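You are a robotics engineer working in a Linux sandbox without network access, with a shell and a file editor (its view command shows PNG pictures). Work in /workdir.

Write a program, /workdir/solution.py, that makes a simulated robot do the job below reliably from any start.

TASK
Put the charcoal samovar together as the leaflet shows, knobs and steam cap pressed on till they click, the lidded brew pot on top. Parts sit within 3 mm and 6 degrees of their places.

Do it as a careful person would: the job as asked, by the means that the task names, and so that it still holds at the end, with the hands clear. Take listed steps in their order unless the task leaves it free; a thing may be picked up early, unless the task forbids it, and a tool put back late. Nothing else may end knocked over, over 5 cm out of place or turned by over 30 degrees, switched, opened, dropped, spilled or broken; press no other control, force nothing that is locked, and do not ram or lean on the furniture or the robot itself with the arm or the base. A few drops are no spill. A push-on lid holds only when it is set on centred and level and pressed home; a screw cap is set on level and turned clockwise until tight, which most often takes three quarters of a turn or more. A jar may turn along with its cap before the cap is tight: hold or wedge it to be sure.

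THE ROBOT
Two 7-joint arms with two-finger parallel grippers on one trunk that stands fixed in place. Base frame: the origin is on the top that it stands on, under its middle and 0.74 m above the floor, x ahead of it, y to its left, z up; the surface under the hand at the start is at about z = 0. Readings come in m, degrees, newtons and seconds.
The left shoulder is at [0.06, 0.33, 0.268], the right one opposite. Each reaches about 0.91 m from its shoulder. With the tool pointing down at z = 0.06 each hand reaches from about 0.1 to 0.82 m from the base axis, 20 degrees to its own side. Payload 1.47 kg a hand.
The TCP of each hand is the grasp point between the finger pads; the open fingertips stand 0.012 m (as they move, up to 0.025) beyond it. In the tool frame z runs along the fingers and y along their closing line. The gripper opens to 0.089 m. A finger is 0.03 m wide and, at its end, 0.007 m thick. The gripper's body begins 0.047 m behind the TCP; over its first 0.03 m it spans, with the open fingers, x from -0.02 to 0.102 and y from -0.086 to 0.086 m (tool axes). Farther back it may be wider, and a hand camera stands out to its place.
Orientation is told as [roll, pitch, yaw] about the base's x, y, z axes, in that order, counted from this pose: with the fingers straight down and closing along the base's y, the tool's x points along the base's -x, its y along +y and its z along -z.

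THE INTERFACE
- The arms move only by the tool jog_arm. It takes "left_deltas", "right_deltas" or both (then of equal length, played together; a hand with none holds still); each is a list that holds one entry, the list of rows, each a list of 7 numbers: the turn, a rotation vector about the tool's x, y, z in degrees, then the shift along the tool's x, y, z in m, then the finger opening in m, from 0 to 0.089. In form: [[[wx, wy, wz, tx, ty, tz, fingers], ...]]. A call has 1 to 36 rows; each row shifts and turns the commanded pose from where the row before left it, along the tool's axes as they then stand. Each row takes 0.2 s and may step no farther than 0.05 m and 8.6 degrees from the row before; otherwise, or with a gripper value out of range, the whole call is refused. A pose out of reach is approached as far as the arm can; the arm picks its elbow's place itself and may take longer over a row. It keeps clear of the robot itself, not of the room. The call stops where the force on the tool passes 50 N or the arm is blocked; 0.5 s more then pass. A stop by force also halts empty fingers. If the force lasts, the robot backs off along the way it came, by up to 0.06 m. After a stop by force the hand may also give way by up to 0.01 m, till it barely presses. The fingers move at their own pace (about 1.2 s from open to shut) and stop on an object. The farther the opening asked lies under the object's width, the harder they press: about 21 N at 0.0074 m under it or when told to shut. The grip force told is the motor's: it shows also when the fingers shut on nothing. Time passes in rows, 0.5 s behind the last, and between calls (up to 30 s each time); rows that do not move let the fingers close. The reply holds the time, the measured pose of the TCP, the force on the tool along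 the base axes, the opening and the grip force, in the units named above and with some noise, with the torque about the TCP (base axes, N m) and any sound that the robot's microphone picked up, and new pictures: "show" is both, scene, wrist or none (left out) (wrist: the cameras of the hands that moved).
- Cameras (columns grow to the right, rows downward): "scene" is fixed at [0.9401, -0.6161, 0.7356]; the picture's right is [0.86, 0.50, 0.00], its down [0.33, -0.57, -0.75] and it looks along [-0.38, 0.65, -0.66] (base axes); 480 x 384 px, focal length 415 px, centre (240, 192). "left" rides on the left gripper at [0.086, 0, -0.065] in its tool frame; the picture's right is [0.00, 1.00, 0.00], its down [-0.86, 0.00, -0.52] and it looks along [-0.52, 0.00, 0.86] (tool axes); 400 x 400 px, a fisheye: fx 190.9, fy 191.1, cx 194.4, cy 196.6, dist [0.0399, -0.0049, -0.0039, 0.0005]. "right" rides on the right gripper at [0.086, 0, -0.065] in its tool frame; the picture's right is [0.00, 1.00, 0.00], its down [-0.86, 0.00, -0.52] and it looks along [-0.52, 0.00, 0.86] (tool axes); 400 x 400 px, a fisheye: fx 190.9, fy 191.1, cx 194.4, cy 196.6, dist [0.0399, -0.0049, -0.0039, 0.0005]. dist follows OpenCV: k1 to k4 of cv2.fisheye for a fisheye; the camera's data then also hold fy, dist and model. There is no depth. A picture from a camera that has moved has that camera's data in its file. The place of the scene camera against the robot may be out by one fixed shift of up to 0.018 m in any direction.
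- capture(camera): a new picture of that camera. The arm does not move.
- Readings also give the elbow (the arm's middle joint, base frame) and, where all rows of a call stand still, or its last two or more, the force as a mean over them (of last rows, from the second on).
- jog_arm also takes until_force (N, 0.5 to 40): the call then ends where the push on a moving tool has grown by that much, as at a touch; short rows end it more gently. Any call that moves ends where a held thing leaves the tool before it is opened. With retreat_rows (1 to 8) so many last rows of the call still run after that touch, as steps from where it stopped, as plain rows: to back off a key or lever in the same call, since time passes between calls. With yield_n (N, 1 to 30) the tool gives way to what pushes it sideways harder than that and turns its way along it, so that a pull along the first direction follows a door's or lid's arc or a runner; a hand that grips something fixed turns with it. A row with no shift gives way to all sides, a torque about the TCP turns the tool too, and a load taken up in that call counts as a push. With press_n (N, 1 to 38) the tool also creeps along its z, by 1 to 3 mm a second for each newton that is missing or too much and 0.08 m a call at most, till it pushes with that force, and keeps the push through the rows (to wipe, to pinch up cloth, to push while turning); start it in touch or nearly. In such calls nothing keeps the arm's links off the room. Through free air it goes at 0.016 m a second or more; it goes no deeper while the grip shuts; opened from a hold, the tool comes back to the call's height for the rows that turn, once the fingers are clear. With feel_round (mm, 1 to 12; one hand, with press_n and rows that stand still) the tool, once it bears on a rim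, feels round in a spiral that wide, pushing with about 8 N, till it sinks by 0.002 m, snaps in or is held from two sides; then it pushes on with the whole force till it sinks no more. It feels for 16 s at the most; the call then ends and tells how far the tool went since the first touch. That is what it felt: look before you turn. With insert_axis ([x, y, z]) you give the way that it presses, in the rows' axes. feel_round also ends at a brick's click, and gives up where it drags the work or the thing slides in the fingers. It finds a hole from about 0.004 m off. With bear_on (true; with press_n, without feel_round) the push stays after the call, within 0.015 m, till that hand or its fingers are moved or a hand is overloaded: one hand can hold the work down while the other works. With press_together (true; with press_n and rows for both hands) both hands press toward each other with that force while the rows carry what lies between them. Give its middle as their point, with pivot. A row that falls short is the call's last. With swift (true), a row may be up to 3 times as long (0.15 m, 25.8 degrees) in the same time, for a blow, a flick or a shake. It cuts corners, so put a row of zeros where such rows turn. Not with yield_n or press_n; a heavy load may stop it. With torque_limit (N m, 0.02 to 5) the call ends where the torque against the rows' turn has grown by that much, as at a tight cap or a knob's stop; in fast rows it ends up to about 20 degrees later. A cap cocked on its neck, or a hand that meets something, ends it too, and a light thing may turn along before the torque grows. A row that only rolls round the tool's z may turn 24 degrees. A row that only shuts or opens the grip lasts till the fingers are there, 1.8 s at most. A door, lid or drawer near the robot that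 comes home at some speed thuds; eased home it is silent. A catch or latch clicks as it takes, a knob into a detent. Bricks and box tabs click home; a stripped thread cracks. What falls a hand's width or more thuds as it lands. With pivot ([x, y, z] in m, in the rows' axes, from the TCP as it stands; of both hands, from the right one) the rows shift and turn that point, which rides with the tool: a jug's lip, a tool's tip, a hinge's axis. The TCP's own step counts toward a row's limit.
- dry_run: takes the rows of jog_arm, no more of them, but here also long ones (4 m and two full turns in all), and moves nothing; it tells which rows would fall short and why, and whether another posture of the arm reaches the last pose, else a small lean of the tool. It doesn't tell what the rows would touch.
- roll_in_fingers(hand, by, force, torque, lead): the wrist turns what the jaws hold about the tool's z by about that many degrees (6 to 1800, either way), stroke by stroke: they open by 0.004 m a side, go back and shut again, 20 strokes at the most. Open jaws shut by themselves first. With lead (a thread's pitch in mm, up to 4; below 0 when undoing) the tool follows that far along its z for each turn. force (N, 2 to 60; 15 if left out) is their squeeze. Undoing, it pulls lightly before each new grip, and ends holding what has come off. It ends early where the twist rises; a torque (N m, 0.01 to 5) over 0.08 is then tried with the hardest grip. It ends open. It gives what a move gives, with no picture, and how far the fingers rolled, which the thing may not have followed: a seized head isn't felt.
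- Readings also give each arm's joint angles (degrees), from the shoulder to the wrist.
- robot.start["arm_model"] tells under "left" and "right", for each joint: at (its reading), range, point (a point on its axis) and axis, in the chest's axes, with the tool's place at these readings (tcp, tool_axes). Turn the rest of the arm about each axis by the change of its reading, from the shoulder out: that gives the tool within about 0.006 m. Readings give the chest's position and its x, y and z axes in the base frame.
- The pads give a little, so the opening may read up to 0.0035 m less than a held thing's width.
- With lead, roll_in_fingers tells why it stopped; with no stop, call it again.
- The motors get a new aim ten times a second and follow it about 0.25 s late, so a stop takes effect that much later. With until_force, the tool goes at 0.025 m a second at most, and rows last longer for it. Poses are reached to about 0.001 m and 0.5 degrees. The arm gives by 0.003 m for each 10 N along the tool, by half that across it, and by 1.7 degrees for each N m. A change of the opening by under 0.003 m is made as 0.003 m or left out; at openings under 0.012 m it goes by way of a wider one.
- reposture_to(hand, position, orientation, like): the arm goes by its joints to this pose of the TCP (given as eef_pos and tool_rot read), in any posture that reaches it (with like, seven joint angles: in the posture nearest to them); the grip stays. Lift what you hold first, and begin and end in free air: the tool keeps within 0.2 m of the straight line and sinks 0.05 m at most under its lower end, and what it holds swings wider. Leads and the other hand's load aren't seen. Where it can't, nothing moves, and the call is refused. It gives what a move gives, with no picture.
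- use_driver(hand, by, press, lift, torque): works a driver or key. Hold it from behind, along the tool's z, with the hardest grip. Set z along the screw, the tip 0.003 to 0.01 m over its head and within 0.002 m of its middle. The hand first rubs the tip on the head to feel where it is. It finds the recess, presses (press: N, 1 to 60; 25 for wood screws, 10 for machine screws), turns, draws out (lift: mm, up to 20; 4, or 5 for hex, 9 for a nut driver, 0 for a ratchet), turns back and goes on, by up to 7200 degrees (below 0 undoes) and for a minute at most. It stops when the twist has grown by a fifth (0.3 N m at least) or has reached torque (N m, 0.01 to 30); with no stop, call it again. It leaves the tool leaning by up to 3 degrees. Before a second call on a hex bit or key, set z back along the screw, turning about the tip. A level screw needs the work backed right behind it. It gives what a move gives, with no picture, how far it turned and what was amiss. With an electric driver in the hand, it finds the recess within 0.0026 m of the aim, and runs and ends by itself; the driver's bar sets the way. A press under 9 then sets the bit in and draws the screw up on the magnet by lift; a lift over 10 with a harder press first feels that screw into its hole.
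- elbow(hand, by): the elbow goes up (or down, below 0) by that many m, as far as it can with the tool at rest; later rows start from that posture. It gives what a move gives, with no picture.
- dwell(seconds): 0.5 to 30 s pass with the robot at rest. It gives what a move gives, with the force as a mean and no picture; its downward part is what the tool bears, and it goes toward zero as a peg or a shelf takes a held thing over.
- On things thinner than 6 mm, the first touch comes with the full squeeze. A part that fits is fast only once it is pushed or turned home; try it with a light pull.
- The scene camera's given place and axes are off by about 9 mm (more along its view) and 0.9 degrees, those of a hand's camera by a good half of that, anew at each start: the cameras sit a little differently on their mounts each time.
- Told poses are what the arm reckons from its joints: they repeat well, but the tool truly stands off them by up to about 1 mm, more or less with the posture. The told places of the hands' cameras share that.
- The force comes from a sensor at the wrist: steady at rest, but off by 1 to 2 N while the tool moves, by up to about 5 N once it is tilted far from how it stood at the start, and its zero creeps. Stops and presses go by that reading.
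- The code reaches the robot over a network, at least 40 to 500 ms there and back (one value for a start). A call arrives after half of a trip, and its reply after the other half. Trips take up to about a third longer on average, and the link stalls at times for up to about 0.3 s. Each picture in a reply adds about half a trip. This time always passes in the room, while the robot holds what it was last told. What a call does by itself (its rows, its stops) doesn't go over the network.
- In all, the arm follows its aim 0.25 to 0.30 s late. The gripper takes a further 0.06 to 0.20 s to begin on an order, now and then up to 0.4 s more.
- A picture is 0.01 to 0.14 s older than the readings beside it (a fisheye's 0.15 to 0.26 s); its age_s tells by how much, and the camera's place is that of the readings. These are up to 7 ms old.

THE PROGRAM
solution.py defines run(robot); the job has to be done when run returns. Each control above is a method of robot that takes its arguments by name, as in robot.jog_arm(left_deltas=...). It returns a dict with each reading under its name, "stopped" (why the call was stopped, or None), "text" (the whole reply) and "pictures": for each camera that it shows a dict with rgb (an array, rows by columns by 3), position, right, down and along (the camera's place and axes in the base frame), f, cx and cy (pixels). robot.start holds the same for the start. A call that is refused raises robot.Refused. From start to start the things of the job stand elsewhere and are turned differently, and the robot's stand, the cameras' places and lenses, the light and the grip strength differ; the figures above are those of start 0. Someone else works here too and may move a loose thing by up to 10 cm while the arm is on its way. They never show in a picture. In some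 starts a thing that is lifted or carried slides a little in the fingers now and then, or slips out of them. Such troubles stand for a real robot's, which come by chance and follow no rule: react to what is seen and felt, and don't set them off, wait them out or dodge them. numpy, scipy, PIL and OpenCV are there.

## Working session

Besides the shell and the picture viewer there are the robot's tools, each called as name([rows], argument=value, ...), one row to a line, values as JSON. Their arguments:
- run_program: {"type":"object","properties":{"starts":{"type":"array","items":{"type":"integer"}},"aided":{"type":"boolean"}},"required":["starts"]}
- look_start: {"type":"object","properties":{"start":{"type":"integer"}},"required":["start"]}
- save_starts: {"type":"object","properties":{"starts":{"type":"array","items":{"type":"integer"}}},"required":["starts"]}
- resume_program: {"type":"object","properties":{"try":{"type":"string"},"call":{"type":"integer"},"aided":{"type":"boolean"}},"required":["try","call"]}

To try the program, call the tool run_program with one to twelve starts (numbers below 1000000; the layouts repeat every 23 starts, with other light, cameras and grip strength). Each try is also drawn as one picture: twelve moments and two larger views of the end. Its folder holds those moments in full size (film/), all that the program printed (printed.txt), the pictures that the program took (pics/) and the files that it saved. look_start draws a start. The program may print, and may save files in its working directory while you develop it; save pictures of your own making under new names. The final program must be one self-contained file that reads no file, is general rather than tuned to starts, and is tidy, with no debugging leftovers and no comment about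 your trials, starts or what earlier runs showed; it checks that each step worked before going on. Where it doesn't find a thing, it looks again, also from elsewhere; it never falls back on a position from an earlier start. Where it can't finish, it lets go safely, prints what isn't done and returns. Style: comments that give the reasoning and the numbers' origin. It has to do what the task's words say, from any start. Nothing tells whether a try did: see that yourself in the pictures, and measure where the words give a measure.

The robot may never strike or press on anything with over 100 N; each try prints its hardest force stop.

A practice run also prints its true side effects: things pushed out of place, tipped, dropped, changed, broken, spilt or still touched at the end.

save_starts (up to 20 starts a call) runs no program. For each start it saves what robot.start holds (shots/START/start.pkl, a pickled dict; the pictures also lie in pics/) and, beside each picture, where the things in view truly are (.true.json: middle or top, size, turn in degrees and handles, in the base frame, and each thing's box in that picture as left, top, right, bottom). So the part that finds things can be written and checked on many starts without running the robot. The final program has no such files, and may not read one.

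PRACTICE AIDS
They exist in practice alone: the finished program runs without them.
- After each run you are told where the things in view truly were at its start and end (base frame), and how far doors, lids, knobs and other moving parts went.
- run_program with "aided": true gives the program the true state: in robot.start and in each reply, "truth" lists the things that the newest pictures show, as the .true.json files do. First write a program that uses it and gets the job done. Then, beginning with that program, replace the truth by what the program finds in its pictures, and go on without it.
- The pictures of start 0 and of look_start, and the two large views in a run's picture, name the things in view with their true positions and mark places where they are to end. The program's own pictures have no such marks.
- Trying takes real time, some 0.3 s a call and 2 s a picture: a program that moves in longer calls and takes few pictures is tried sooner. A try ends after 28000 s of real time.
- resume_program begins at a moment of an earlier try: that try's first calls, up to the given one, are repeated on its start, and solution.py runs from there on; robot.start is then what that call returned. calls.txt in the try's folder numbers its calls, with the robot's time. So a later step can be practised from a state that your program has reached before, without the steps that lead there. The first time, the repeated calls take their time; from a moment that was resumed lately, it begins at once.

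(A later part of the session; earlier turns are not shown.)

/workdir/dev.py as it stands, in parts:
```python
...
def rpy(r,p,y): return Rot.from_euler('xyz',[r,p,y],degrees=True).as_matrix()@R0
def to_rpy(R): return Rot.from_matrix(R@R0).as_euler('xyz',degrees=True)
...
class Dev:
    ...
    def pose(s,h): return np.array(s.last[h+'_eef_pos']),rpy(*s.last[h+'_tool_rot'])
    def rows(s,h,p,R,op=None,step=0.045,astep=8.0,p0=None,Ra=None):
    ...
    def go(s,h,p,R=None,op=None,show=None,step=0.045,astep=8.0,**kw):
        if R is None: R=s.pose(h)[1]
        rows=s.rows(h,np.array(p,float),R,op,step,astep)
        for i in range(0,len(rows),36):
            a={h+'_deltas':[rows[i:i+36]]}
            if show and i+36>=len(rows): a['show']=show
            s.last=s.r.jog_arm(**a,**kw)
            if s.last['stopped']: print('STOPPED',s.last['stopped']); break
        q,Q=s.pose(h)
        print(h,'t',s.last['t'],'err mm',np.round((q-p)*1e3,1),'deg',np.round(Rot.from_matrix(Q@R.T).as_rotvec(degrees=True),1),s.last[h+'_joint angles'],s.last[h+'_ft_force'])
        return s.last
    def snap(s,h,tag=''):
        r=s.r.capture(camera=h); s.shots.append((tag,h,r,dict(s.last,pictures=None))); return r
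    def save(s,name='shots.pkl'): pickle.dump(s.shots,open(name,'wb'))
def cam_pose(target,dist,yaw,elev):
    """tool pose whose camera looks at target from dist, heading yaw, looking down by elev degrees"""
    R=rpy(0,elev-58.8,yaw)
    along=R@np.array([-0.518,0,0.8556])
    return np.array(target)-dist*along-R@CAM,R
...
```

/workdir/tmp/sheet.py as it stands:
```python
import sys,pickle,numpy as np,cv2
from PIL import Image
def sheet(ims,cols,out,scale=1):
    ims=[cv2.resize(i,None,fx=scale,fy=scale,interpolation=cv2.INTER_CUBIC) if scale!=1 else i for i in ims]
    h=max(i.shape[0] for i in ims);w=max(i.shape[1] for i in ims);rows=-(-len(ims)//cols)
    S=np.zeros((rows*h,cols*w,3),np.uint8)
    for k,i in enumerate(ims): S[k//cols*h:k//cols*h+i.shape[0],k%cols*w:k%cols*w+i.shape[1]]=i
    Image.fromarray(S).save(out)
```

View /workdir/tmp/a.png

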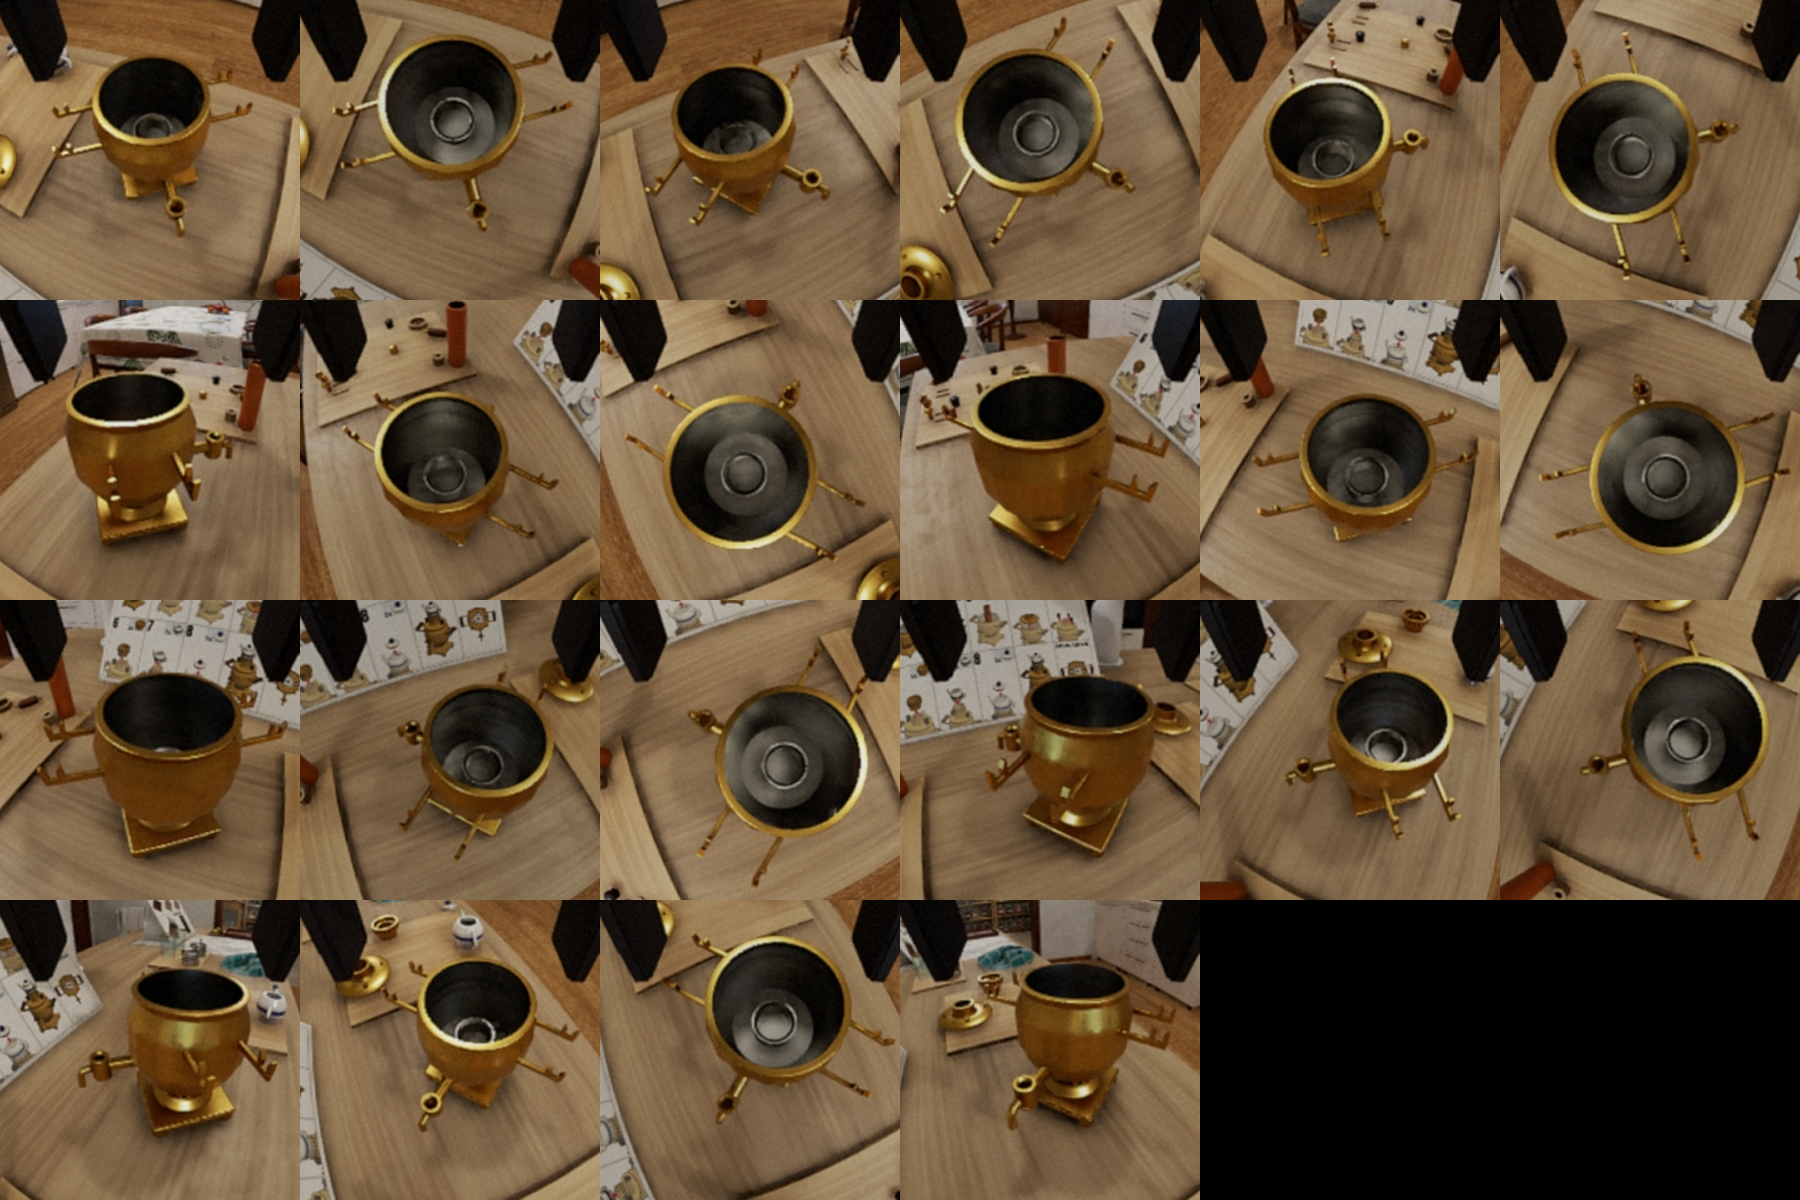

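```bash
cd /workdir; cat > vis.py <<'E'
"""dev: camera model + calibration"""
import numpy as np, cv2, pickle
from scipy.spatial.transform import Rotation as Rot
from scipy.optimize import least_squares
class View:
    def __init__(s,pic,mount=np.zeros(6)):
        s.pic=pic; s.rgb=pic['rgb']
        A=np.column_stack([pic['right'],pic['down'],pic['along']]); u,_,vt=np.linalg.svd(A); s.A0=u@vt
        s.p0=np.array(pic['position'],float)
        s.f=np.array([pic['f'],pic.get('fy',pic['f'])]); s.c=np.array([pic['cx'],pic['cy']]); s.k=np.array(pic['dist']) if 'dist' in pic else None
        s.set(mount)
    def set(s,m):
        s.p=s.p0+s.A0@m[:3]; s.A=s.A0@Rot.from_rotvec(m[3:6]).as_matrix()
    def proj(s,P):
        q=(np.asarray(P)-s.p)@s.A
        if s.k is None: return q[...,:2]/q[...,2:]*s.f+s.c
        r=np.hypot(q[...,0],q[...,1]); th=np.arctan2(r,q[...,2]); t2=th*th
        d=th*(1+t2*(s.k[0]+t2*(s.k[1]+t2*(s.k[2]+t2*s.k[3]))))
        return q[...,:2]*(d/np.maximum(r,1e-12))[...,None]*s.f+s.c
    def local(s,uv):
        m=(np.asarray(uv,float)-s.c)/s.f
        if s.k is None:
            d=np.concatenate([m,np.ones_like(m[...,:1])],-1); return d/np.linalg.norm(d,axis=-1,keepdims=True)
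        d=np.linalg.norm(m,axis=-1); th=d.copy()
        for _ in range(8):
            t2=th*th; th=d/(1+t2*(s.k[0]+t2*(s.k[1]+t2*(s.k[2]+t2*s.k[3]))))
        return np.concatenate([m*(np.sin(th)/np.maximum(d,1e-12))[...,None],np.cos(th)[...,None]],-1)
    def ray(s,uv): return s.local(uv)@s.A.T
    def sample(s,P,img=None,interp=cv2.INTER_CUBIC):
        uv=s.proj(P).astype(np.float32)
        return cv2.remap(s.rgb if img is None else img,uv[...,0],uv[...,1],interp)
    def look(s,P,half,n=400,up=(0,0,1)):
        """pinhole crop centred on P, +-half metres at P; returns image and function 3D->px"""
        z=np.asarray(P)-s.p; D=np.linalg.norm(z); z=z/D
        x=np.cross(z,up); x=x/np.linalg.norm(x); y=np.cross(z,x)
        g=(np.arange(n)-(n-1)/2)*2*half/n
        Q=np.asarray(P)+g[None,:,None]*x+g[:,None,None]*y
        def to(X):
            q=(np.asarray(X)-s.p); return np.stack([q@x,q@y],-1)/(q@z)[...,None]*D*n/(2*half)+(n-1)/2
        def back(uv):
            uv=(np.asarray(uv,float)-(n-1)/2)*2*half/n; d=z*D+uv[...,:1]*x+uv[...,1:]*y; return d/np.linalg.norm(d,axis=-1,keepdims=True)
        return s.sample(Q),to,back
def load(run,name='shots.pkl'):
    return [(tag,h,View(r['pictures'][h]),r,last) for tag,h,r,last in pickle.load(open(f'{run}/{name}','rb'))]
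def matches(views,z=0.0,res=0.0015,pairs=None):
    xs=np.arange(0.2,0.8,res); ys=np.arange(-0.65,0.65,res)
    G=np.stack([*np.meshgrid(xs,ys),np.full((len(ys),len(xs)),z)],-1)
    sift=cv2.SIFT_create(3000,contrastThreshold=0.008,edgeThreshold=8)
    F=[]
    for v in views:
        uv=v.proj(G); g=cv2.cvtColor(v.sample(G),cv2.COLOR_RGB2GRAY)
        d=G-v.p; ok=(np.linalg.norm(uv-v.c,axis=-1)<185)&(uv[...,1]<245)&(np.linalg.norm(d,axis=-1)<2.0*v.p[2])
        kp,de=sift.detectAndCompute(g,ok.astype(np.uint8))
        P=np.array([[xs[0]+k.pt[0]*res,ys[0]+k.pt[1]*res,z] for k in kp]); F.append((P,de,np.array([k.angle for k in kp])))
    out=[]
    for i in range(len(views)):
        for j in range(i):
            (P,a,an),(Q,b,bn)=F[i],F[j]
            if a is None or b is None or len(a)<2 or len(b)<2: continue
            D=np.sqrt(np.maximum((a*a).sum(1)[:,None]+(b*b).sum(1)-2*a@b.T,0))
            D[np.linalg.norm(P[:,None]-Q,axis=-1)>0.04]=1e4
            D[np.abs((an[:,None]-bn+180)%360-180)>25]=1e4
            k=D.argmin(1); s=np.partition(D,1,1)
            ok=(s[:,0]<200)&(s[:,0]<0.75*s[:,1])&(D.argmin(0)[k]==np.arange(len(k)))
            if ok.any(): out.append((i,j,views[i].local(views[i].proj(P[ok])),views[j].local(views[j].proj(Q[k[ok]]))))
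    return out
def epi(views,M,m):
    for v in views: v.set(m)
    r=[]
    for i,j,a,b in M:
        a=a@views[i].A.T; b=b@views[j].A.T; t=views[j].p-views[i].p
        e=np.cross(a,b)@t
        r.append(191*e/np.sqrt((np.cross(t,a)**2).sum(1)+(np.cross(t,b)**2).sum(1)))
    return np.concatenate(r)
def calibrate(views,M=None):
    if M is None: M=matches(views)
    m=np.zeros(6)
    for sc in (3,1,0.4):
        m=least_squares(lambda m:epi(views,M,m),m,loss='cauchy',f_scale=sc,x_scale=0.01).x
    r=epi(views,M,m); return m,r,M
E
cat > tmp/c1.py <<'E'
import sys;sys.path.insert(0,'.')
from vis import *
np.set_printoptions(precision=2,suppress=True,linewidth=150)
S=load('runs/006_start14'); V=[s[2] for s in S]
m,r,M=calibrate(V)
print(m[:3]*1e3,np.degrees(m[3:]),len(r),np.median(abs(r)),np.median(abs(epi(V,M,0*m))))
for sub in (V[::2],V[1::2],V[:11],V[11:]):
    m,r,M=calibrate(sub); print(m[:3]*1e3,np.degrees(m[3:]),len(r),np.median(abs(r)))
E
time python3 tmp/c1.py
```

```text
[-0.36 -0.99 11.91] [ 0.75  0.82 -0.06] 7724 0.4593031472039709 1.809535964625527
[-0.16 -0.71 14.16] [ 0.8   0.83 -0.23] 1439 0.6588235063829463
[-0.99 -1.25 11.17] [0.72 0.88 0.08] 1985 0.3800899042873792
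[ 0.2  -0.46 11.2 ] [0.81 0.71 0.06] 2862 0.3522756064249434
[-1.34 -0.6  11.08] [ 0.78  0.92 -0.01] 1806 0.5075243700273954
real	1m12.290s
user	1m52.434s
sys	0m7.695s
```

```bash
cd /workdir; cat > tmp/c2.py <<'E'
import sys,os;sys.path.insert(0,'.')
from vis import *
np.set_printoptions(precision=2,suppress=True,linewidth=150)
S=load('runs/006_start14'); V=[s[2] for s in S]
print(V[0].f,V[0].c,V[0].k,[s[2].pic['age_s'] for s in S])
if not os.path.exists('tmp/M.pkl'): pickle.dump(matches(V),open('tmp/M.pkl','wb'))
M=pickle.load(open('tmp/M.pkl','rb'))
I=np.concatenate([[i]*len(a) for i,j,a,b in M]);J=np.concatenate([[j]*len(a) for i,j,a,b in M])
def px(v,a): return v.proj(v.p+a@v.A.T)
UA=np.concatenate([px(V[i],a) for i,j,a,b in M]);UB=np.concatenate([px(V[j],b) for i,j,a,b in M])
f0,c0,k0=V[0].f.copy(),V[0].c.copy(),V[0].k.copy()
def res(x,intr,per):
    v=V[0]
    v.f=f0*(1+x[6]*intr); v.c=c0+x[7:9]*100*intr; v.k=k0+np.array([x[9],0,0,0])*intr
    a=v.local(UA);b=v.local(UB)
    for n,w in enumerate(V): w.set(x[:6]+(x[10+6*n:16+6*n] if per else 0))
    A=np.array([w.A for w in V]);P=np.array([w.p for w in V])
    a=np.einsum('nij,nj->ni',A[I],a);b=np.einsum('nij,nj->ni',A[J],b);t=P[J]-P[I]
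    e=(np.cross(a,b)*t).sum(1)*191/np.sqrt((np.cross(t,a)**2).sum(1)+(np.cross(t,b)**2).sum(1))
    return np.concatenate([e,x[10:]*np.tile([300,300,300,100,100,100],len(V))]) if per else e
x=np.r_[0,0,.011,.013,.014,0,0,0,0,0]
for intr in(0,1):
    y=least_squares(res,x,args=(intr,0),loss='cauchy',f_scale=0.5,x_scale=0.01).x
    print(y[:3]*1e3,np.degrees(y[3:6]),y[6:10]*100,np.median(abs(res(y,intr,0))))
for intr in (0,1):
    z=least_squares(res,np.r_[y,np.zeros(6*len(V))],args=(intr,1),loss='cauchy',f_scale=0.5,x_scale=0.01,max_nfev=15).x
    print(z[:3]*1e3,np.degrees(z[3:6]),z[6:10]*100,np.median(abs(res(z,intr,1)[:len(I)])))
print(z[10:].reshape(-1,6)*[1e3,1e3,1e3,57.3,57.3,57.3])
E
time python3 tmp/c2.py
```

```text
[190.9 191.1] [194.4 196.6] [ 0.04 -0.   -0.    0.  ] [0.208, 0.212, 0.199, 0.202, 0.183, 0.207, 0.208, 0.188, 0.212, 0.212, 0.216, 0.212, 0.213, 0.201, 0.214, 0.184, 0.187, 0.19, 0.2, 0.21, 0.199, 0.183]
[-0.35 -0.99 11.94] [ 0.75  0.81 -0.07] [0. 0. 0. 0.] 0.459130656795312
[   31063.69   401891.34 -3151049.46] [ 6.73 -0.6  -1.09] [2193536.26   -8351.37   41542.89   58664.62] 0.00019604975489193852
[ -102530.67 -1873333.21 22582657.35] [ 2.41  0.43 -0.1 ] [ 1654903.25 -2443955.16  1564822.78  2487346.68] 1.6815108401542251
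[   32160.36   401025.74 -3151149.88] [ 6.71 -0.73  0.55] [2193679.73   -8334.09   41555.39   58669.61] 0.00018643295687134965
[[-0. -0. -0.  0. -0. -0.]
 [-0.  0.  0. -0. -0. -0.]
 [ 0. -0. -0.  0.  0.  0.]
 [ 0.  0.  0. -0.  0.  0.]
 [ 0. -0. -0.  0.  0.  0.]
 [-0.  0.  0. -0. -0. -0.]
 [ 0.  0.  0. -0.  0.  0.]
 [-0. -0. -0.  0. -0. -0.]
 [ 0.  0.  0. -0.  0. -0.]
 [ 0.  0.  0. -0.  0.  0.]
 [ 0. -0. -0.  0.  0.  0.]
 [ 0.  0.  0. -0.  0.  0.]
 [-0.  0.  0. -0. -0. -0.]
 [ 0. -0. -0.  0.  0.  0.]
 [-0.  0.  0. -0. -0. -0.]
 [-0.  0.  0. -0. -0. -0.]
 [ 0. -0. -0.  0.  0.  0.]
 [ 0.  0.  0. -0.  0.  0.]
 [-0. -0. -0.  0. -0. -0.]
 [-0. -0. -0.  0. -0. -0.]
 [ 0.  0.  0. -0.  0.  0.]
 [-0. -0. -0.  0. -0. -0.]]
real	1m5.747s
user	1m50.914s
sys	0m3.693s
```

```bash
cd /workdir; cat >> vis.py <<'E'
def gn(fun,x,steps,prior,scales,x0=None):
    x=np.array(x,float); x0=np.zeros_like(x) if x0 is None else x0; prior=np.asarray(prior,float)
    for sc in scales:
        r=fun(x); Jm=np.stack([(fun(x+e)-r)/h for e,h in zip(np.diag(steps),steps)],1)
        dx=np.zeros_like(x)
        for _ in range(4):
            w=1/(1+((r+Jm@dx)/sc)**2)/sc**2
            H=Jm.T@(Jm*w[:,None])+np.diag(1/prior**2)
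            dx=-np.linalg.solve(H,Jm.T@(w*r)+(x-x0)/prior**2)
        x=x+dx
    return x,np.sqrt(np.diag(np.linalg.inv(H)))
E
python3 - <<'E'
s=open('/workdir/tmp/c2.py').read()
s=s[:s.index("    return np.concatenate([e,")]+'''    return e
x=np.r_[0,0,.011,.013,.014,0,0,0,0,0]
pr=np.r_[[.01]*3,[.02]*3,.01,.02,.02,.01]
for intr in(0,1):
    y,sd=gn(lambda x:res(x,intr,0),x,np.full(10,1e-5),pr,[1,.5,.5,.5])
    print(y[:3]*1e3,np.degrees(y[3:6]),y[6:10]*100,np.median(abs(res(y,intr,0))))
for intr in (0,1):
    z,sd=gn(lambda x:res(x,intr,1),np.r_[x,np.zeros(6*len(V))],np.full(10+6*len(V),1e-5),np.r_[pr,np.tile([.0003]*3+[.001]*3,len(V))],[1,.5,.3,.3])
    print(z[:3]*1e3,np.degrees(z[3:6]),z[6:10]*100,np.median(abs(res(z,intr,1)[:len(I)])))
    print(np.c_[z[10:].reshape(-1,6)*[1e3,1e3,1e3,57.3,57.3,57.3],np.bincount(np.r_[I,J])])
'''
open('/workdir/tmp/c2.py','w').write(s)
E
export OMP_NUM_THREADS=1 OPENBLAS_NUM_THREADS=1; time python3 tmp/c2.py
```

```text
[190.9 191.1] [194.4 196.6] [ 0.04 -0.   -0.    0.  ] [0.208, 0.212, 0.199, 0.202, 0.183, 0.207, 0.208, 0.188, 0.212, 0.212, 0.216, 0.212, 0.213, 0.201, 0.214, 0.184, 0.187, 0.19, 0.2, 0.21, 0.199, 0.183]
[-0.35 -0.98 11.86] [ 0.75  0.81 -0.07] [0. 0. 0. 0.] 0.4587114756843933
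[ -0.71   0.33 -38.35] [ 1.41  0.38 -0.11] [10.28 -1.36 -1.8   9.13] 0.4449268119481052
[-0.28 -0.93 13.47] [ 0.75  0.83 -0.16] [0. 0. 0. 0.] 0.36353566264046877
[[  -0.27    0.38   -0.76    0.03   -0.03   -0.06  715.  ]
 [  -0.3     0.14   -0.42    0.01   -0.15    0.04 1346.  ]
 [   0.23    0.08   -0.04   -0.02   -0.03    0.08  742.  ]
 [  -0.04    0.38   -0.51   -0.01    0.01   -0.02 1253.  ]
 [   0.15   -0.16   -0.07   -0.01   -0.02   -0.01  752.  ]
 [  -0.36   -0.5     0.64   -0.03   -0.03    0.05 1172.  ]
 [   0.17   -0.15    0.08    0.     -0.01    0.01  233.  ]
 [   0.19    0.03    0.22   -0.02    0.07   -0.01  639.  ]
 [   0.2     0.24   -0.57    0.06    0.1    -0.05  870.  ]
 [   0.18    0.03    0.08    0.01    0.09   -0.    273.  ]
 [  -0.03   -0.09   -0.06    0.02   -0.06    0.03  587.  ]
 [  -0.2     0.34   -0.17    0.09   -0.05   -0.02  653.  ]
 [   0.11   -0.33   -0.31    0.07    0.02   -0.    252.  ]
 [   0.07    0.2     0.01   -0.05    0.04   -0.06  507.  ]
 [  -0.44   -0.06    0.66   -0.11   -0.04   -0.09  728.  ]
 [  -0.03    0.32    0.04   -0.06    0.     -0.01  257.  ]
 [   0.26    0.36    0.58   -0.1     0.03   -0.05  723.  ]
 [   0.05   -0.39    0.12    0.02    0.09    0.02  976.  ]
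 [   0.09    0.2     0.07   -0.05    0.01    0.    310.  ]
 [  -0.16   -0.19    0.03    0.01   -0.04    0.08  865.  ]
 [   0.01   -0.27    0.09    0.07   -0.04    0.05 1266.  ]
 [   0.12   -0.56    0.31    0.06    0.03    0.02  329.  ]]
[ -0.28   0.8  -24.17] [ 1.27  0.48 -0.16] [ 8.18 -0.87 -0.8   6.66] 0.37406390588185023
[[  -0.32    0.02   -0.57    0.04    0.04   -0.12  715.  ]
 [  -0.14    0.28   -0.47    0.01   -0.16    0.02 1346.  ]
 [   0.11   -0.12   -0.15    0.01   -0.      0.09  742.  ]
 [   0.01    0.43   -0.65   -0.02   -0.     -0.02 1253.  ]
 [   0.03   -0.28   -0.16    0.05    0.01   -0.    752.  ]
 [  -0.14   -0.34    0.55   -0.03   -0.05    0.08 1172.  ]
 [   0.14   -0.13    0.42   -0.04   -0.02    0.01  233.  ]
 [   0.08   -0.13    0.12    0.01    0.06    0.02  639.  ]
 [   0.45    0.21   -0.47    0.01    0.04    0.01  870.  ]
 [   0.02   -0.1     0.48   -0.02    0.05   -0.    273.  ]
 [   0.11   -0.25    0.02    0.05   -0.08    0.03  587.  ]
 [  -0.08    0.5    -0.33    0.07   -0.03    0.01  653.  ]
 [   0.16   -0.19   -0.16    0.04    0.02    0.01  252.  ]
 [   0.02    0.18   -0.17   -0.01    0.03   -0.03  507.  ]
 [  -0.46    0.36    0.5    -0.06   -0.03   -0.09  728.  ]
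 [  -0.04    0.2     0.     -0.04    0.     -0.01  257.  ]
 [   0.33    0.19    0.25   -0.13    0.01   -0.1   723.  ]
 [   0.01   -0.09   -0.04   -0.      0.1     0.01  976.  ]
 [  -0.07    0.28    0.15   -0.07   -0.01   -0.01  310.  ]
 [  -0.15   -0.27   -0.06    0.07   -0.04    0.05  865.  ]
 [  -0.19   -0.07   -0.05    0.05    0.01    0.05 1266.  ]
 [   0.12   -0.69    0.76    0.03    0.04   -0.    329.  ]]
real	0m4.168s
user	0m3.846s
sys	0m0.204s
```

```bash
cd /workdir; cat >> vis.py <<'E'
def calibrate(V,M=None,per=True,verbose=False):
    if M is None: M=matches(V)
    I=np.concatenate([[i]*len(a) for i,j,a,b in M]);J=np.concatenate([[j]*len(a) for i,j,a,b in M])
    a0=np.concatenate([m[2] for m in M]);b0=np.concatenate([m[3] for m in M])
    def tr(x,z):
        for n,w in enumerate(V): w.set(x[:6]+(x[6+6*n:12+6*n] if len(x)>6 else 0))
        A=np.array([w.A for w in V]);P=np.array([w.p for w in V])
        a=np.einsum('nij,nj->ni',A[I],a0);b=np.einsum('nij,nj->ni',A[J],b0)
        da=(z-P[I,2])/a[:,2];db=(z-P[J,2])/b[:,2]
        return (P[I]+a*da[:,None]-P[J]-b*db[:,None])[:,:2]*(191/np.hypot(da,db))[:,None]
    x=np.zeros(6); pr=np.r_[[.006]*3,[.012]*3]; z=np.zeros(len(I))
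    for k,sc in enumerate((5,2,1,.6,.6,.5,.5)):
        if k>=2: z=np.where(np.linalg.norm(tr(x,0.01),axis=1)<np.linalg.norm(tr(x,0),axis=1),0.01,0)
        if k==5 and per:
            if verbose: print('rigid',x[:3]*1e3,np.degrees(x[3:6]),np.median(abs(tr(x,z)),0))
            x=np.r_[x,np.zeros(6*len(V))];pr=np.r_[pr,np.tile([.0003]*3+[.001]*3,len(V))]
        x,sd=gn(lambda x:tr(x,z).ravel(),x,np.full(len(x),1e-5),pr,[sc])
    r=tr(x,z)
    if verbose: print('mount',x[:3]*1e3,np.degrees(x[3:6]),np.median(abs(r),0),len(r),(z>0).mean(),'sd',sd[:3]*1e3,np.degrees(sd[3:6]))
    return x,r
E
cat > tmp/c1.py <<'E'
import sys;sys.path.insert(0,'.')
from vis import *
np.set_printoptions(precision=2,suppress=True,linewidth=150)
S=load('runs/006_start14'); V=[s[2] for s in S]
M=pickle.load(open('tmp/M.pkl','rb'))
x,r=calibrate(V,M,verbose=True)
pickle.dump(x,open('runs/006_start14/cal.pkl','wb'))
for sub in (V[::2],V[1::2],V[:11],V[11:],[V[k] for k in (0,4,10,16)],[V[k] for k in (1,5,11,17)]):
    calibrate(sub,verbose=True)
E
export OMP_NUM_THREADS=1 OPENBLAS_NUM_THREADS=1; time python3 tmp/c1.py
```

```text
rigid [ 0.43 -2.15 15.15] [0.79 0.69 0.  ] [0.64 1.04]
mount [ 0.24 -2.3  16.99] [ 0.8   0.74 -0.09] [0.52 0.86] 7724 0.5806576903158985 sd [0.12 0.18 0.93] [0.02 0.03 0.05]
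rigid [ 0.2  -2.11 17.28] [ 0.77  0.77 -0.13] [0.73 1.35]
mount [-0.42 -1.99 19.11] [ 0.84  0.89 -0.28] [0.59 1.16] 1548 0.5788113695090439 sd [0.25 0.32 1.44] [0.04 0.05 0.09]
rigid [-1.52 -2.42 15.08] [0.83 0.91 0.43] [0.66 1.04]
mount [-1.   -2.1  13.11] [0.82 0.86 0.19] [0.53 0.88] 2131 0.5879868606288128 sd [0.2  0.27 1.42] [0.03 0.04 0.09]
rigid [-3.32 -1.28  7.8 ] [0.96 1.13 0.11] [0.79 1.09]
mount [-2.5  -1.57 13.42] [0.95 1.01 0.29] [0.61 0.85] 2891 0.6129367001037703 sd [0.24 0.31 1.53] [0.04 0.05 0.09]
rigid [0.3  0.52 8.26] [ 0.99  0.7  -0.07] [0.62 1.04]
mount [-0.24  0.97  7.94] [ 1.05  0.82 -0.17] [0.51 0.87] 1861 0.5212251477700162 sd [0.33 0.36 1.37] [0.04 0.06 0.07]
rigid [2.39 0.67 2.97] [0.71 0.4  0.08] [0.62 1.4 ]
mount [1.66 1.23 1.72] [0.79 0.52 0.04] [0.58 1.29] 140 0.5071428571428571 sd [1.1  1.19 5.72] [0.11 0.25 0.44]
rigid [-1.04 -3.79  3.8 ] [ 0.64  0.88 -0.01] [0.66 0.76]
mount [ 0.22 -2.74  7.26] [ 0.71  0.76 -0.32] [0.53 0.62] 457 0.5010940919037199 sd [0.41 0.54 5.89] [0.06 0.09 0.48]
real	0m39.149s
user	0m37.184s
sys	0m3.767s
```

```bash
cd /workdir; cat > tmp/c3.py <<'E'
import sys;sys.path.insert(0,'.');sys.path.insert(0,'tmp')
from vis import *
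from sheet import sheet
np.set_printoptions(precision=4,suppress=True,linewidth=150)
for s in range(0,23,3):
    p=pickle.load(open(f'shots/{s}/start.pkl','rb'))['pictures']
    print(s,[(q['f'],q['cx'],q['cy'],q.get('dist')) for q in p.values()])
S=load('runs/006_start14'); V=[s[2] for s in S]
M=pickle.load(open('tmp/M.pkl','rb'));x=pickle.load(open('runs/006_start14/cal.pkl','rb'))
for v in V: v.set(x[:6])
res=0.001;xs=np.arange(0.25,0.78,res); ys=np.arange(-0.4,0.3,res)
G=np.stack([*np.meshgrid(ys,xs)][::-1]+[np.zeros((len(xs),len(ys)))],-1)
ims=[]
for i,j in((1,0),(5,1),(17,1),(20,11)):
    im=V[i].sample(G).copy()
    for m in M:
        if m[:2]==(i,j):
            a=m[2]@V[i].A.T;b=m[3]@V[j].A.T
            P=V[i].p-a*(V[i].p[2]/a[:,2:]);Q=V[j].p-b*(V[j].p[2]/b[:,2:])
            for p,q in zip(P,Q):
                f=lambda p:(int((p[1]-ys[0])/res),int((p[0]-xs[0])/res))
                cv2.circle(im,f(p),2,(0,0,255));cv2.line(im,f(p),f(p+5*(q-p)),(0,255,0))
    ims.append(im)
sheet(ims,2,'tmp/a.png')
E
python3 tmp/c3.py
```

```text
0 [(415.3, 240.0, 192.0, None), (190.9, 194.4, 196.6, array([ 0.0399, -0.0049, -0.0039,  0.0005])), (190.9, 194.4, 196.6, array([ 0.0399, -0.0049, -0.0039,  0.0005]))]
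3 [(527.5, 240.0, 192.0, None), (190.9, 194.4, 196.6, array([ 0.0399, -0.0049, -0.0039,  0.0005])), (190.9, 194.4, 196.6, array([ 0.0399, -0.0049, -0.0039,  0.0005]))]
6 [(390.1, 240.0, 192.0, None), (190.9, 194.4, 196.6, array([ 0.0399, -0.0049, -0.0039,  0.0005])), (190.9, 194.4, 196.6, array([ 0.0399, -0.0049, -0.0039,  0.0005]))]
9 [(412.3, 240.0, 192.0, None), (190.9, 194.4, 196.6, array([ 0.0399, -0.0049, -0.0039,  0.0005])), (190.9, 194.4, 196.6, array([ 0.0399, -0.0049, -0.0039,  0.0005]))]
12 [(405.1, 240.0, 192.0, None), (190.9, 194.4, 196.6, array([ 0.0399, -0.0049, -0.0039,  0.0005])), (190.9, 194.4, 196.6, array([ 0.0399, -0.0049, -0.0039,  0.0005]))]
15 [(527.5, 240.0, 192.0, None), (190.9, 194.4, 196.6, array([ 0.0399, -0.0049, -0.0039,  0.0005])), (190.9, 194.4, 196.6, array([ 0.0399, -0.0049, -0.0039,  0.0005]))]
18 [(361.6, 240.0, 192.0, None), (190.9, 194.4, 196.6, array([ 0.0399, -0.0049, -0.0039,  0.0005])), (190.9, 194.4, 196.6, array([ 0.0399, -0.0049, -0.0039,  0.0005]))]
21 [(386.6, 240.0, 192.0, None), (190.9, 194.4, 196.6, array([ 0.0399, -0.0049, -0.0039,  0.0005])), (190.9, 194.4, 196.6, array([ 0.0399, -0.0049, -0.0039,  0.0005]))]
```

View /workdir/tmp/a.png

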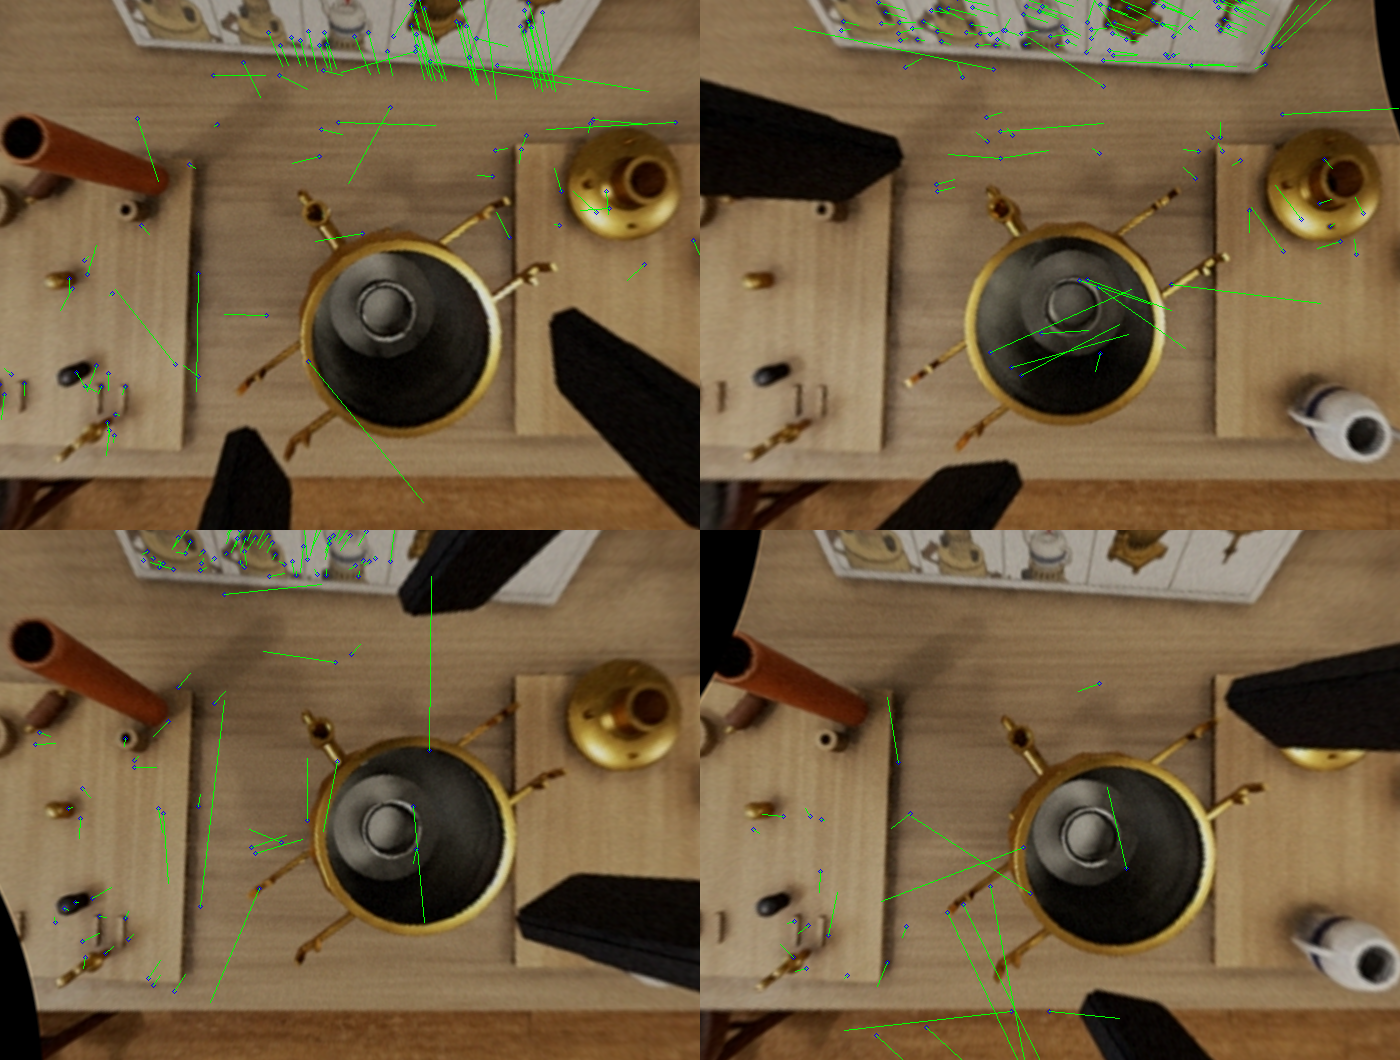

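```bash
cd /workdir; cat > tmp/c4.py <<'E'
import sys;sys.path.insert(0,'.');sys.path.insert(0,'tmp')
from vis import *
from sheet import sheet
ims=[]
for s in (0,3,5,9,14,17):
    p=pickle.load(open(f'shots/{s}/start.pkl','rb'))['pictures']
    for h in('left','right'): ims.append((255*(p[h]['rgb'][200:]/255.)**.7).astype(np.uint8))
sheet(ims,3,'tmp/a.png',1.5)
S=load('runs/006_start14')
m=np.mean([s[2].rgb for s in S],0); 
sheet([(255*(m[200:]/255.)**.5).astype(np.uint8)],1,'tmp/b.png',4)
E
python3 tmp/c4.py
```

```text
(no output)
```

View /workdir/tmp/a.png

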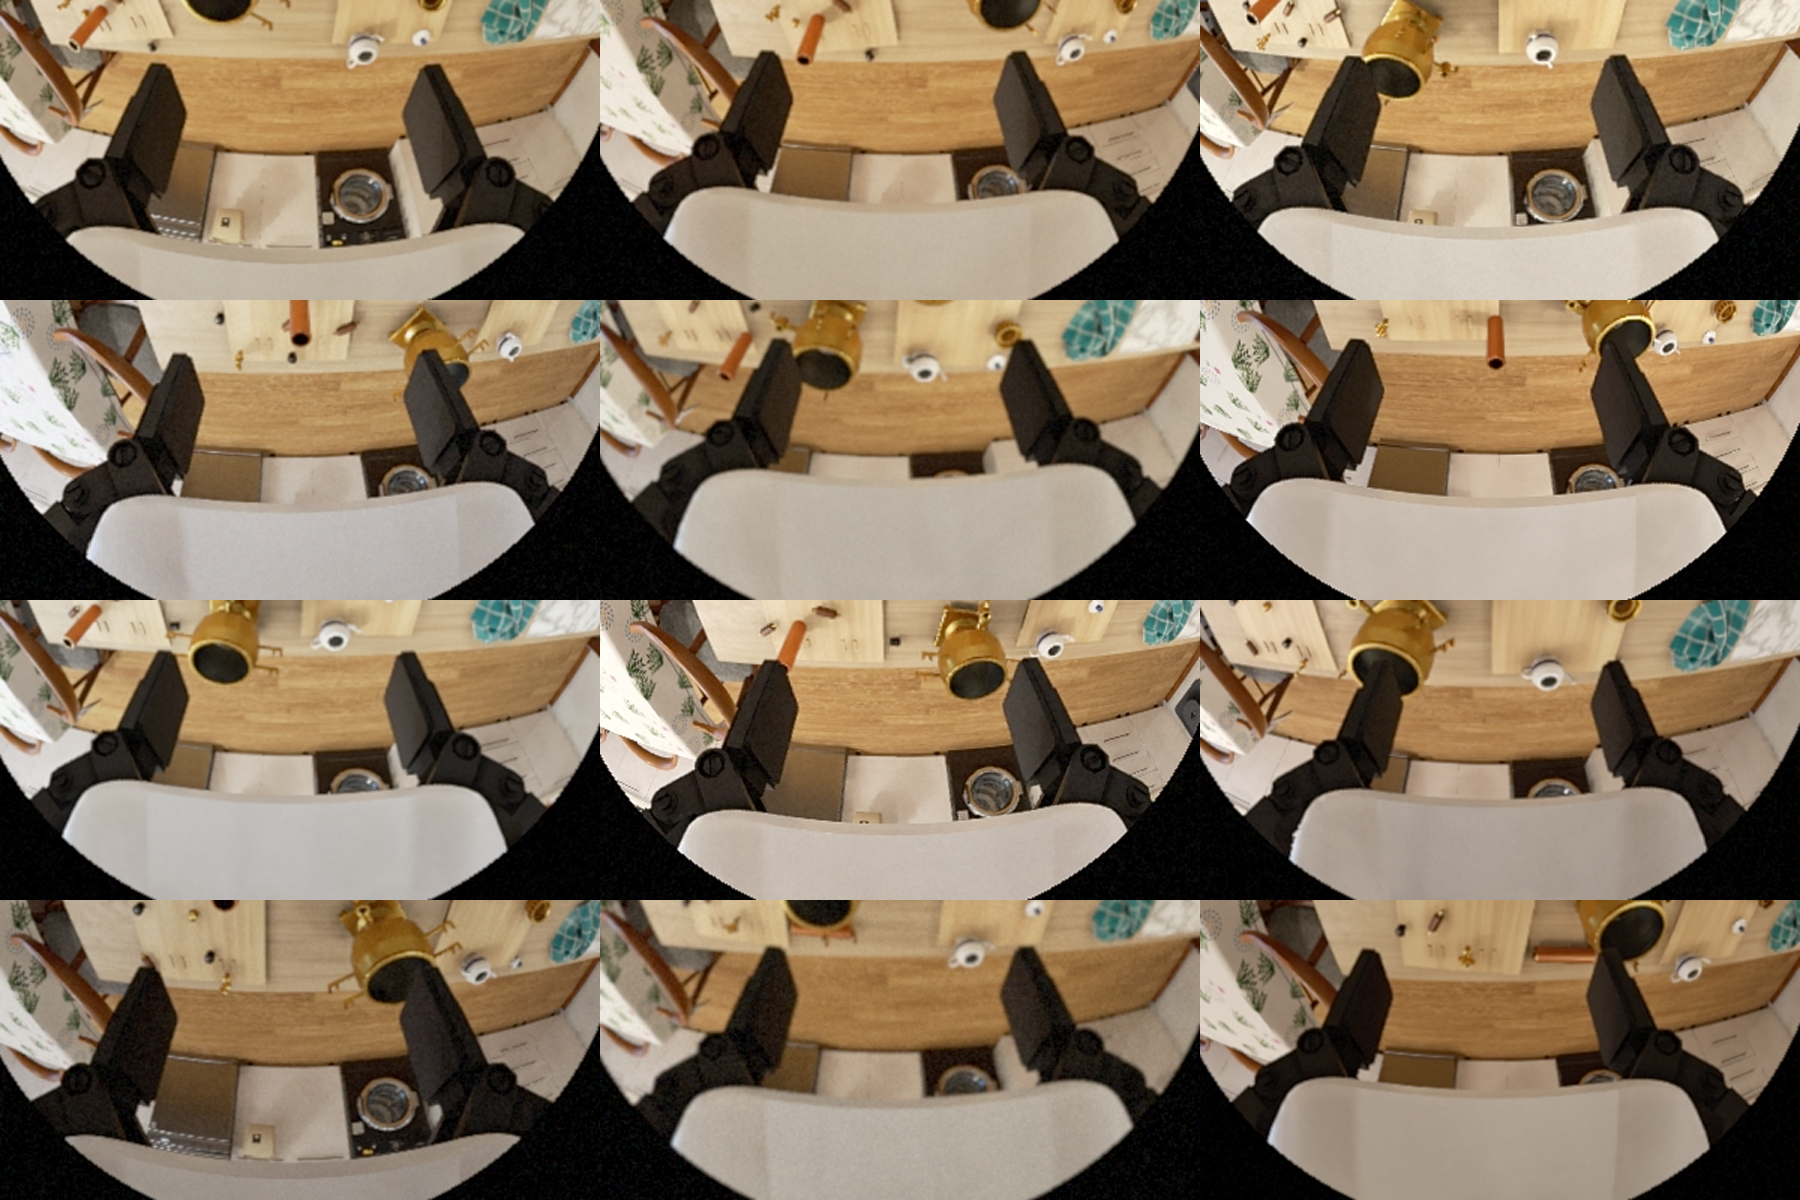

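View /workdir/tmp/b.png

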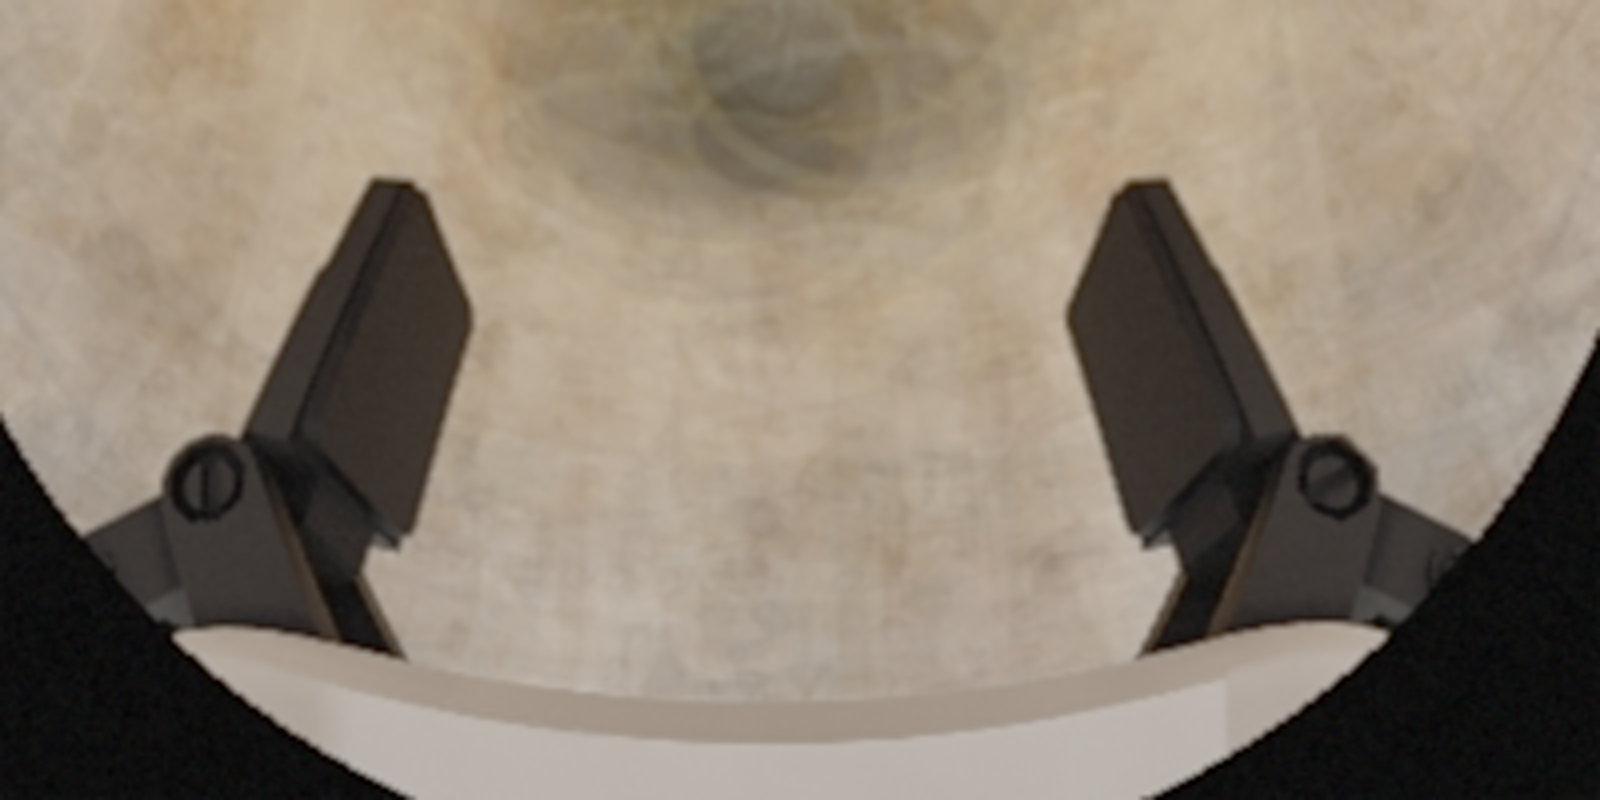

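```bash
cd /workdir; cat >> dev.py <<'E'
def handpts(op=0.089):
    P=[]
    for x in(-.017,.017):
        for s in(-1,1):
            for z in np.linspace(-.05,.02,8):
                P+= [(x,s*op/2,z),(x,s*(op/2+.01+max(0,-z)*.6),z)]
    for x in np.linspace(-.03,.105,8):
        for y in np.linspace(-.045,.045,5):
            for z in(-.047,-.08,-.12,-.16): P.append((x,y,z))
    return np.array(P)
def clear(p,R,truth):
    P=p+handpts()@R.T; c=P[:,2].min()-0.012
    for t in truth:
        if 'board' in t['name']: continue
        q=Rot.from_euler('z',-t['yaw'],degrees=True).apply(P-t['centre']); h=np.array(t['size'])/2
        if t['tilt']>30: h=np.array([h.max(),h.max(),t['centre'][2]])
        if 'samovar'==t['name'][-7:]: h=np.array([.096,.115,.075])
        c=min(c,np.linalg.norm(np.maximum(abs(q)-h,0),axis=1).min())
    return c
def orbit(d,h,truth,target,views,yaws,tag):
    sg=1 if h=='left' else -1
    for yaw in yaws:
        got=[]
        for dist,elev in views:
            p,R=cam_pose(target,dist,yaw,elev)
            if clear(p,R,truth)<0.008: continue
            up=p.copy(); up[2]=0.24
            if not got:
                q,Q=d.pose(h); q[2]=0.24; d.go(h,q)
                y0=to_rpy(Q)[2]; y0=(y0*sg+40)%360-40
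                if abs(yaw*sg-y0)>150: d.go(h,(q+up)/2,rpy(0,0,sg*(y0+yaw*sg)/2))
                d.go(h,up,R)
            if 'every row' not in d.r.dry_run(**{h+'_deltas':[d.rows(h,p,R)]})['text']: got.append(0); continue
            d.go(h,p,R); d.snap(h,tag); got.append(1)
E
python3 - <<'E'
s=open('/workdir/dev.py').read()
s=s.replace("        print(h,'t',s.last['t']","        if getattr(s,'verbose',0): print(h,'t',s.last['t']")
open('/workdir/dev.py','w').write(s)
E
cat > solution.py <<'E'
import sys; sys.path.insert(0,'/workdir')
from dev import *
def run(robot):
    d=Dev(robot); truth=robot.start['truth']
    T={}
    for t in truth: T.setdefault(t['name'],[]).append(np.array(t['centre']))
    # the left hand, seen by the right camera
    d.go('right',[0.45,-0.2,0.36],rpy(0,0,-90)); d.go('right',[0.45,-0.2,0.36],rpy(0,0,-200))
    c=np.array([0.45,0.15,0.33])
    p,R=cam_pose(c+[0,0,0.04],0.3,-270,5); d.go('right',p,R)
    for yaw,op in((0,.089),(45,.089),(90,.089),(90,.05),(90,.02),(90,0.0),(135,0.089),(180,0.089),(270,0.089),(270,0.02)):
        d.go('left',c,rpy(0,0,yaw),op); d.go('left',c,rpy(0,0,yaw),op); d.snap('right','hand'); d.snap('left','own')
    d.go('left',[0.4,0.35,0.3],rpy(0,0,180),0.089)
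    d.go('right',[0.45,-0.25,0.3],rpy(0,0,-200))
    yaws=[0,-60,-120,-180,-240,-300]
    for k,name in enumerate(['tap key','wooden grip','black lid knob','steam cap','copper flue']):
        v=[(0.12,55),(0.10,18)] if k<4 else [(0.16,60),(0.14,20)]
        orbit(d,'right',truth,T[name][-1],v,yaws[::(-1)**(k+1)][::1 if k<2 else 2],name)
    q,Q=d.pose('right'); q[2]=0.3; d.go('right',q)
    for k,name in enumerate(['ring lid','samovar crown','little brew pot','brew pot lid']):
        orbit(d,'left',truth,T[name][-1],[(0.13,62),(0.115,18)],[-y for y in yaws][::(-1)**k][::2 if k==1 else 1],name)
    d.save()
E
```

```text
(no output)
```

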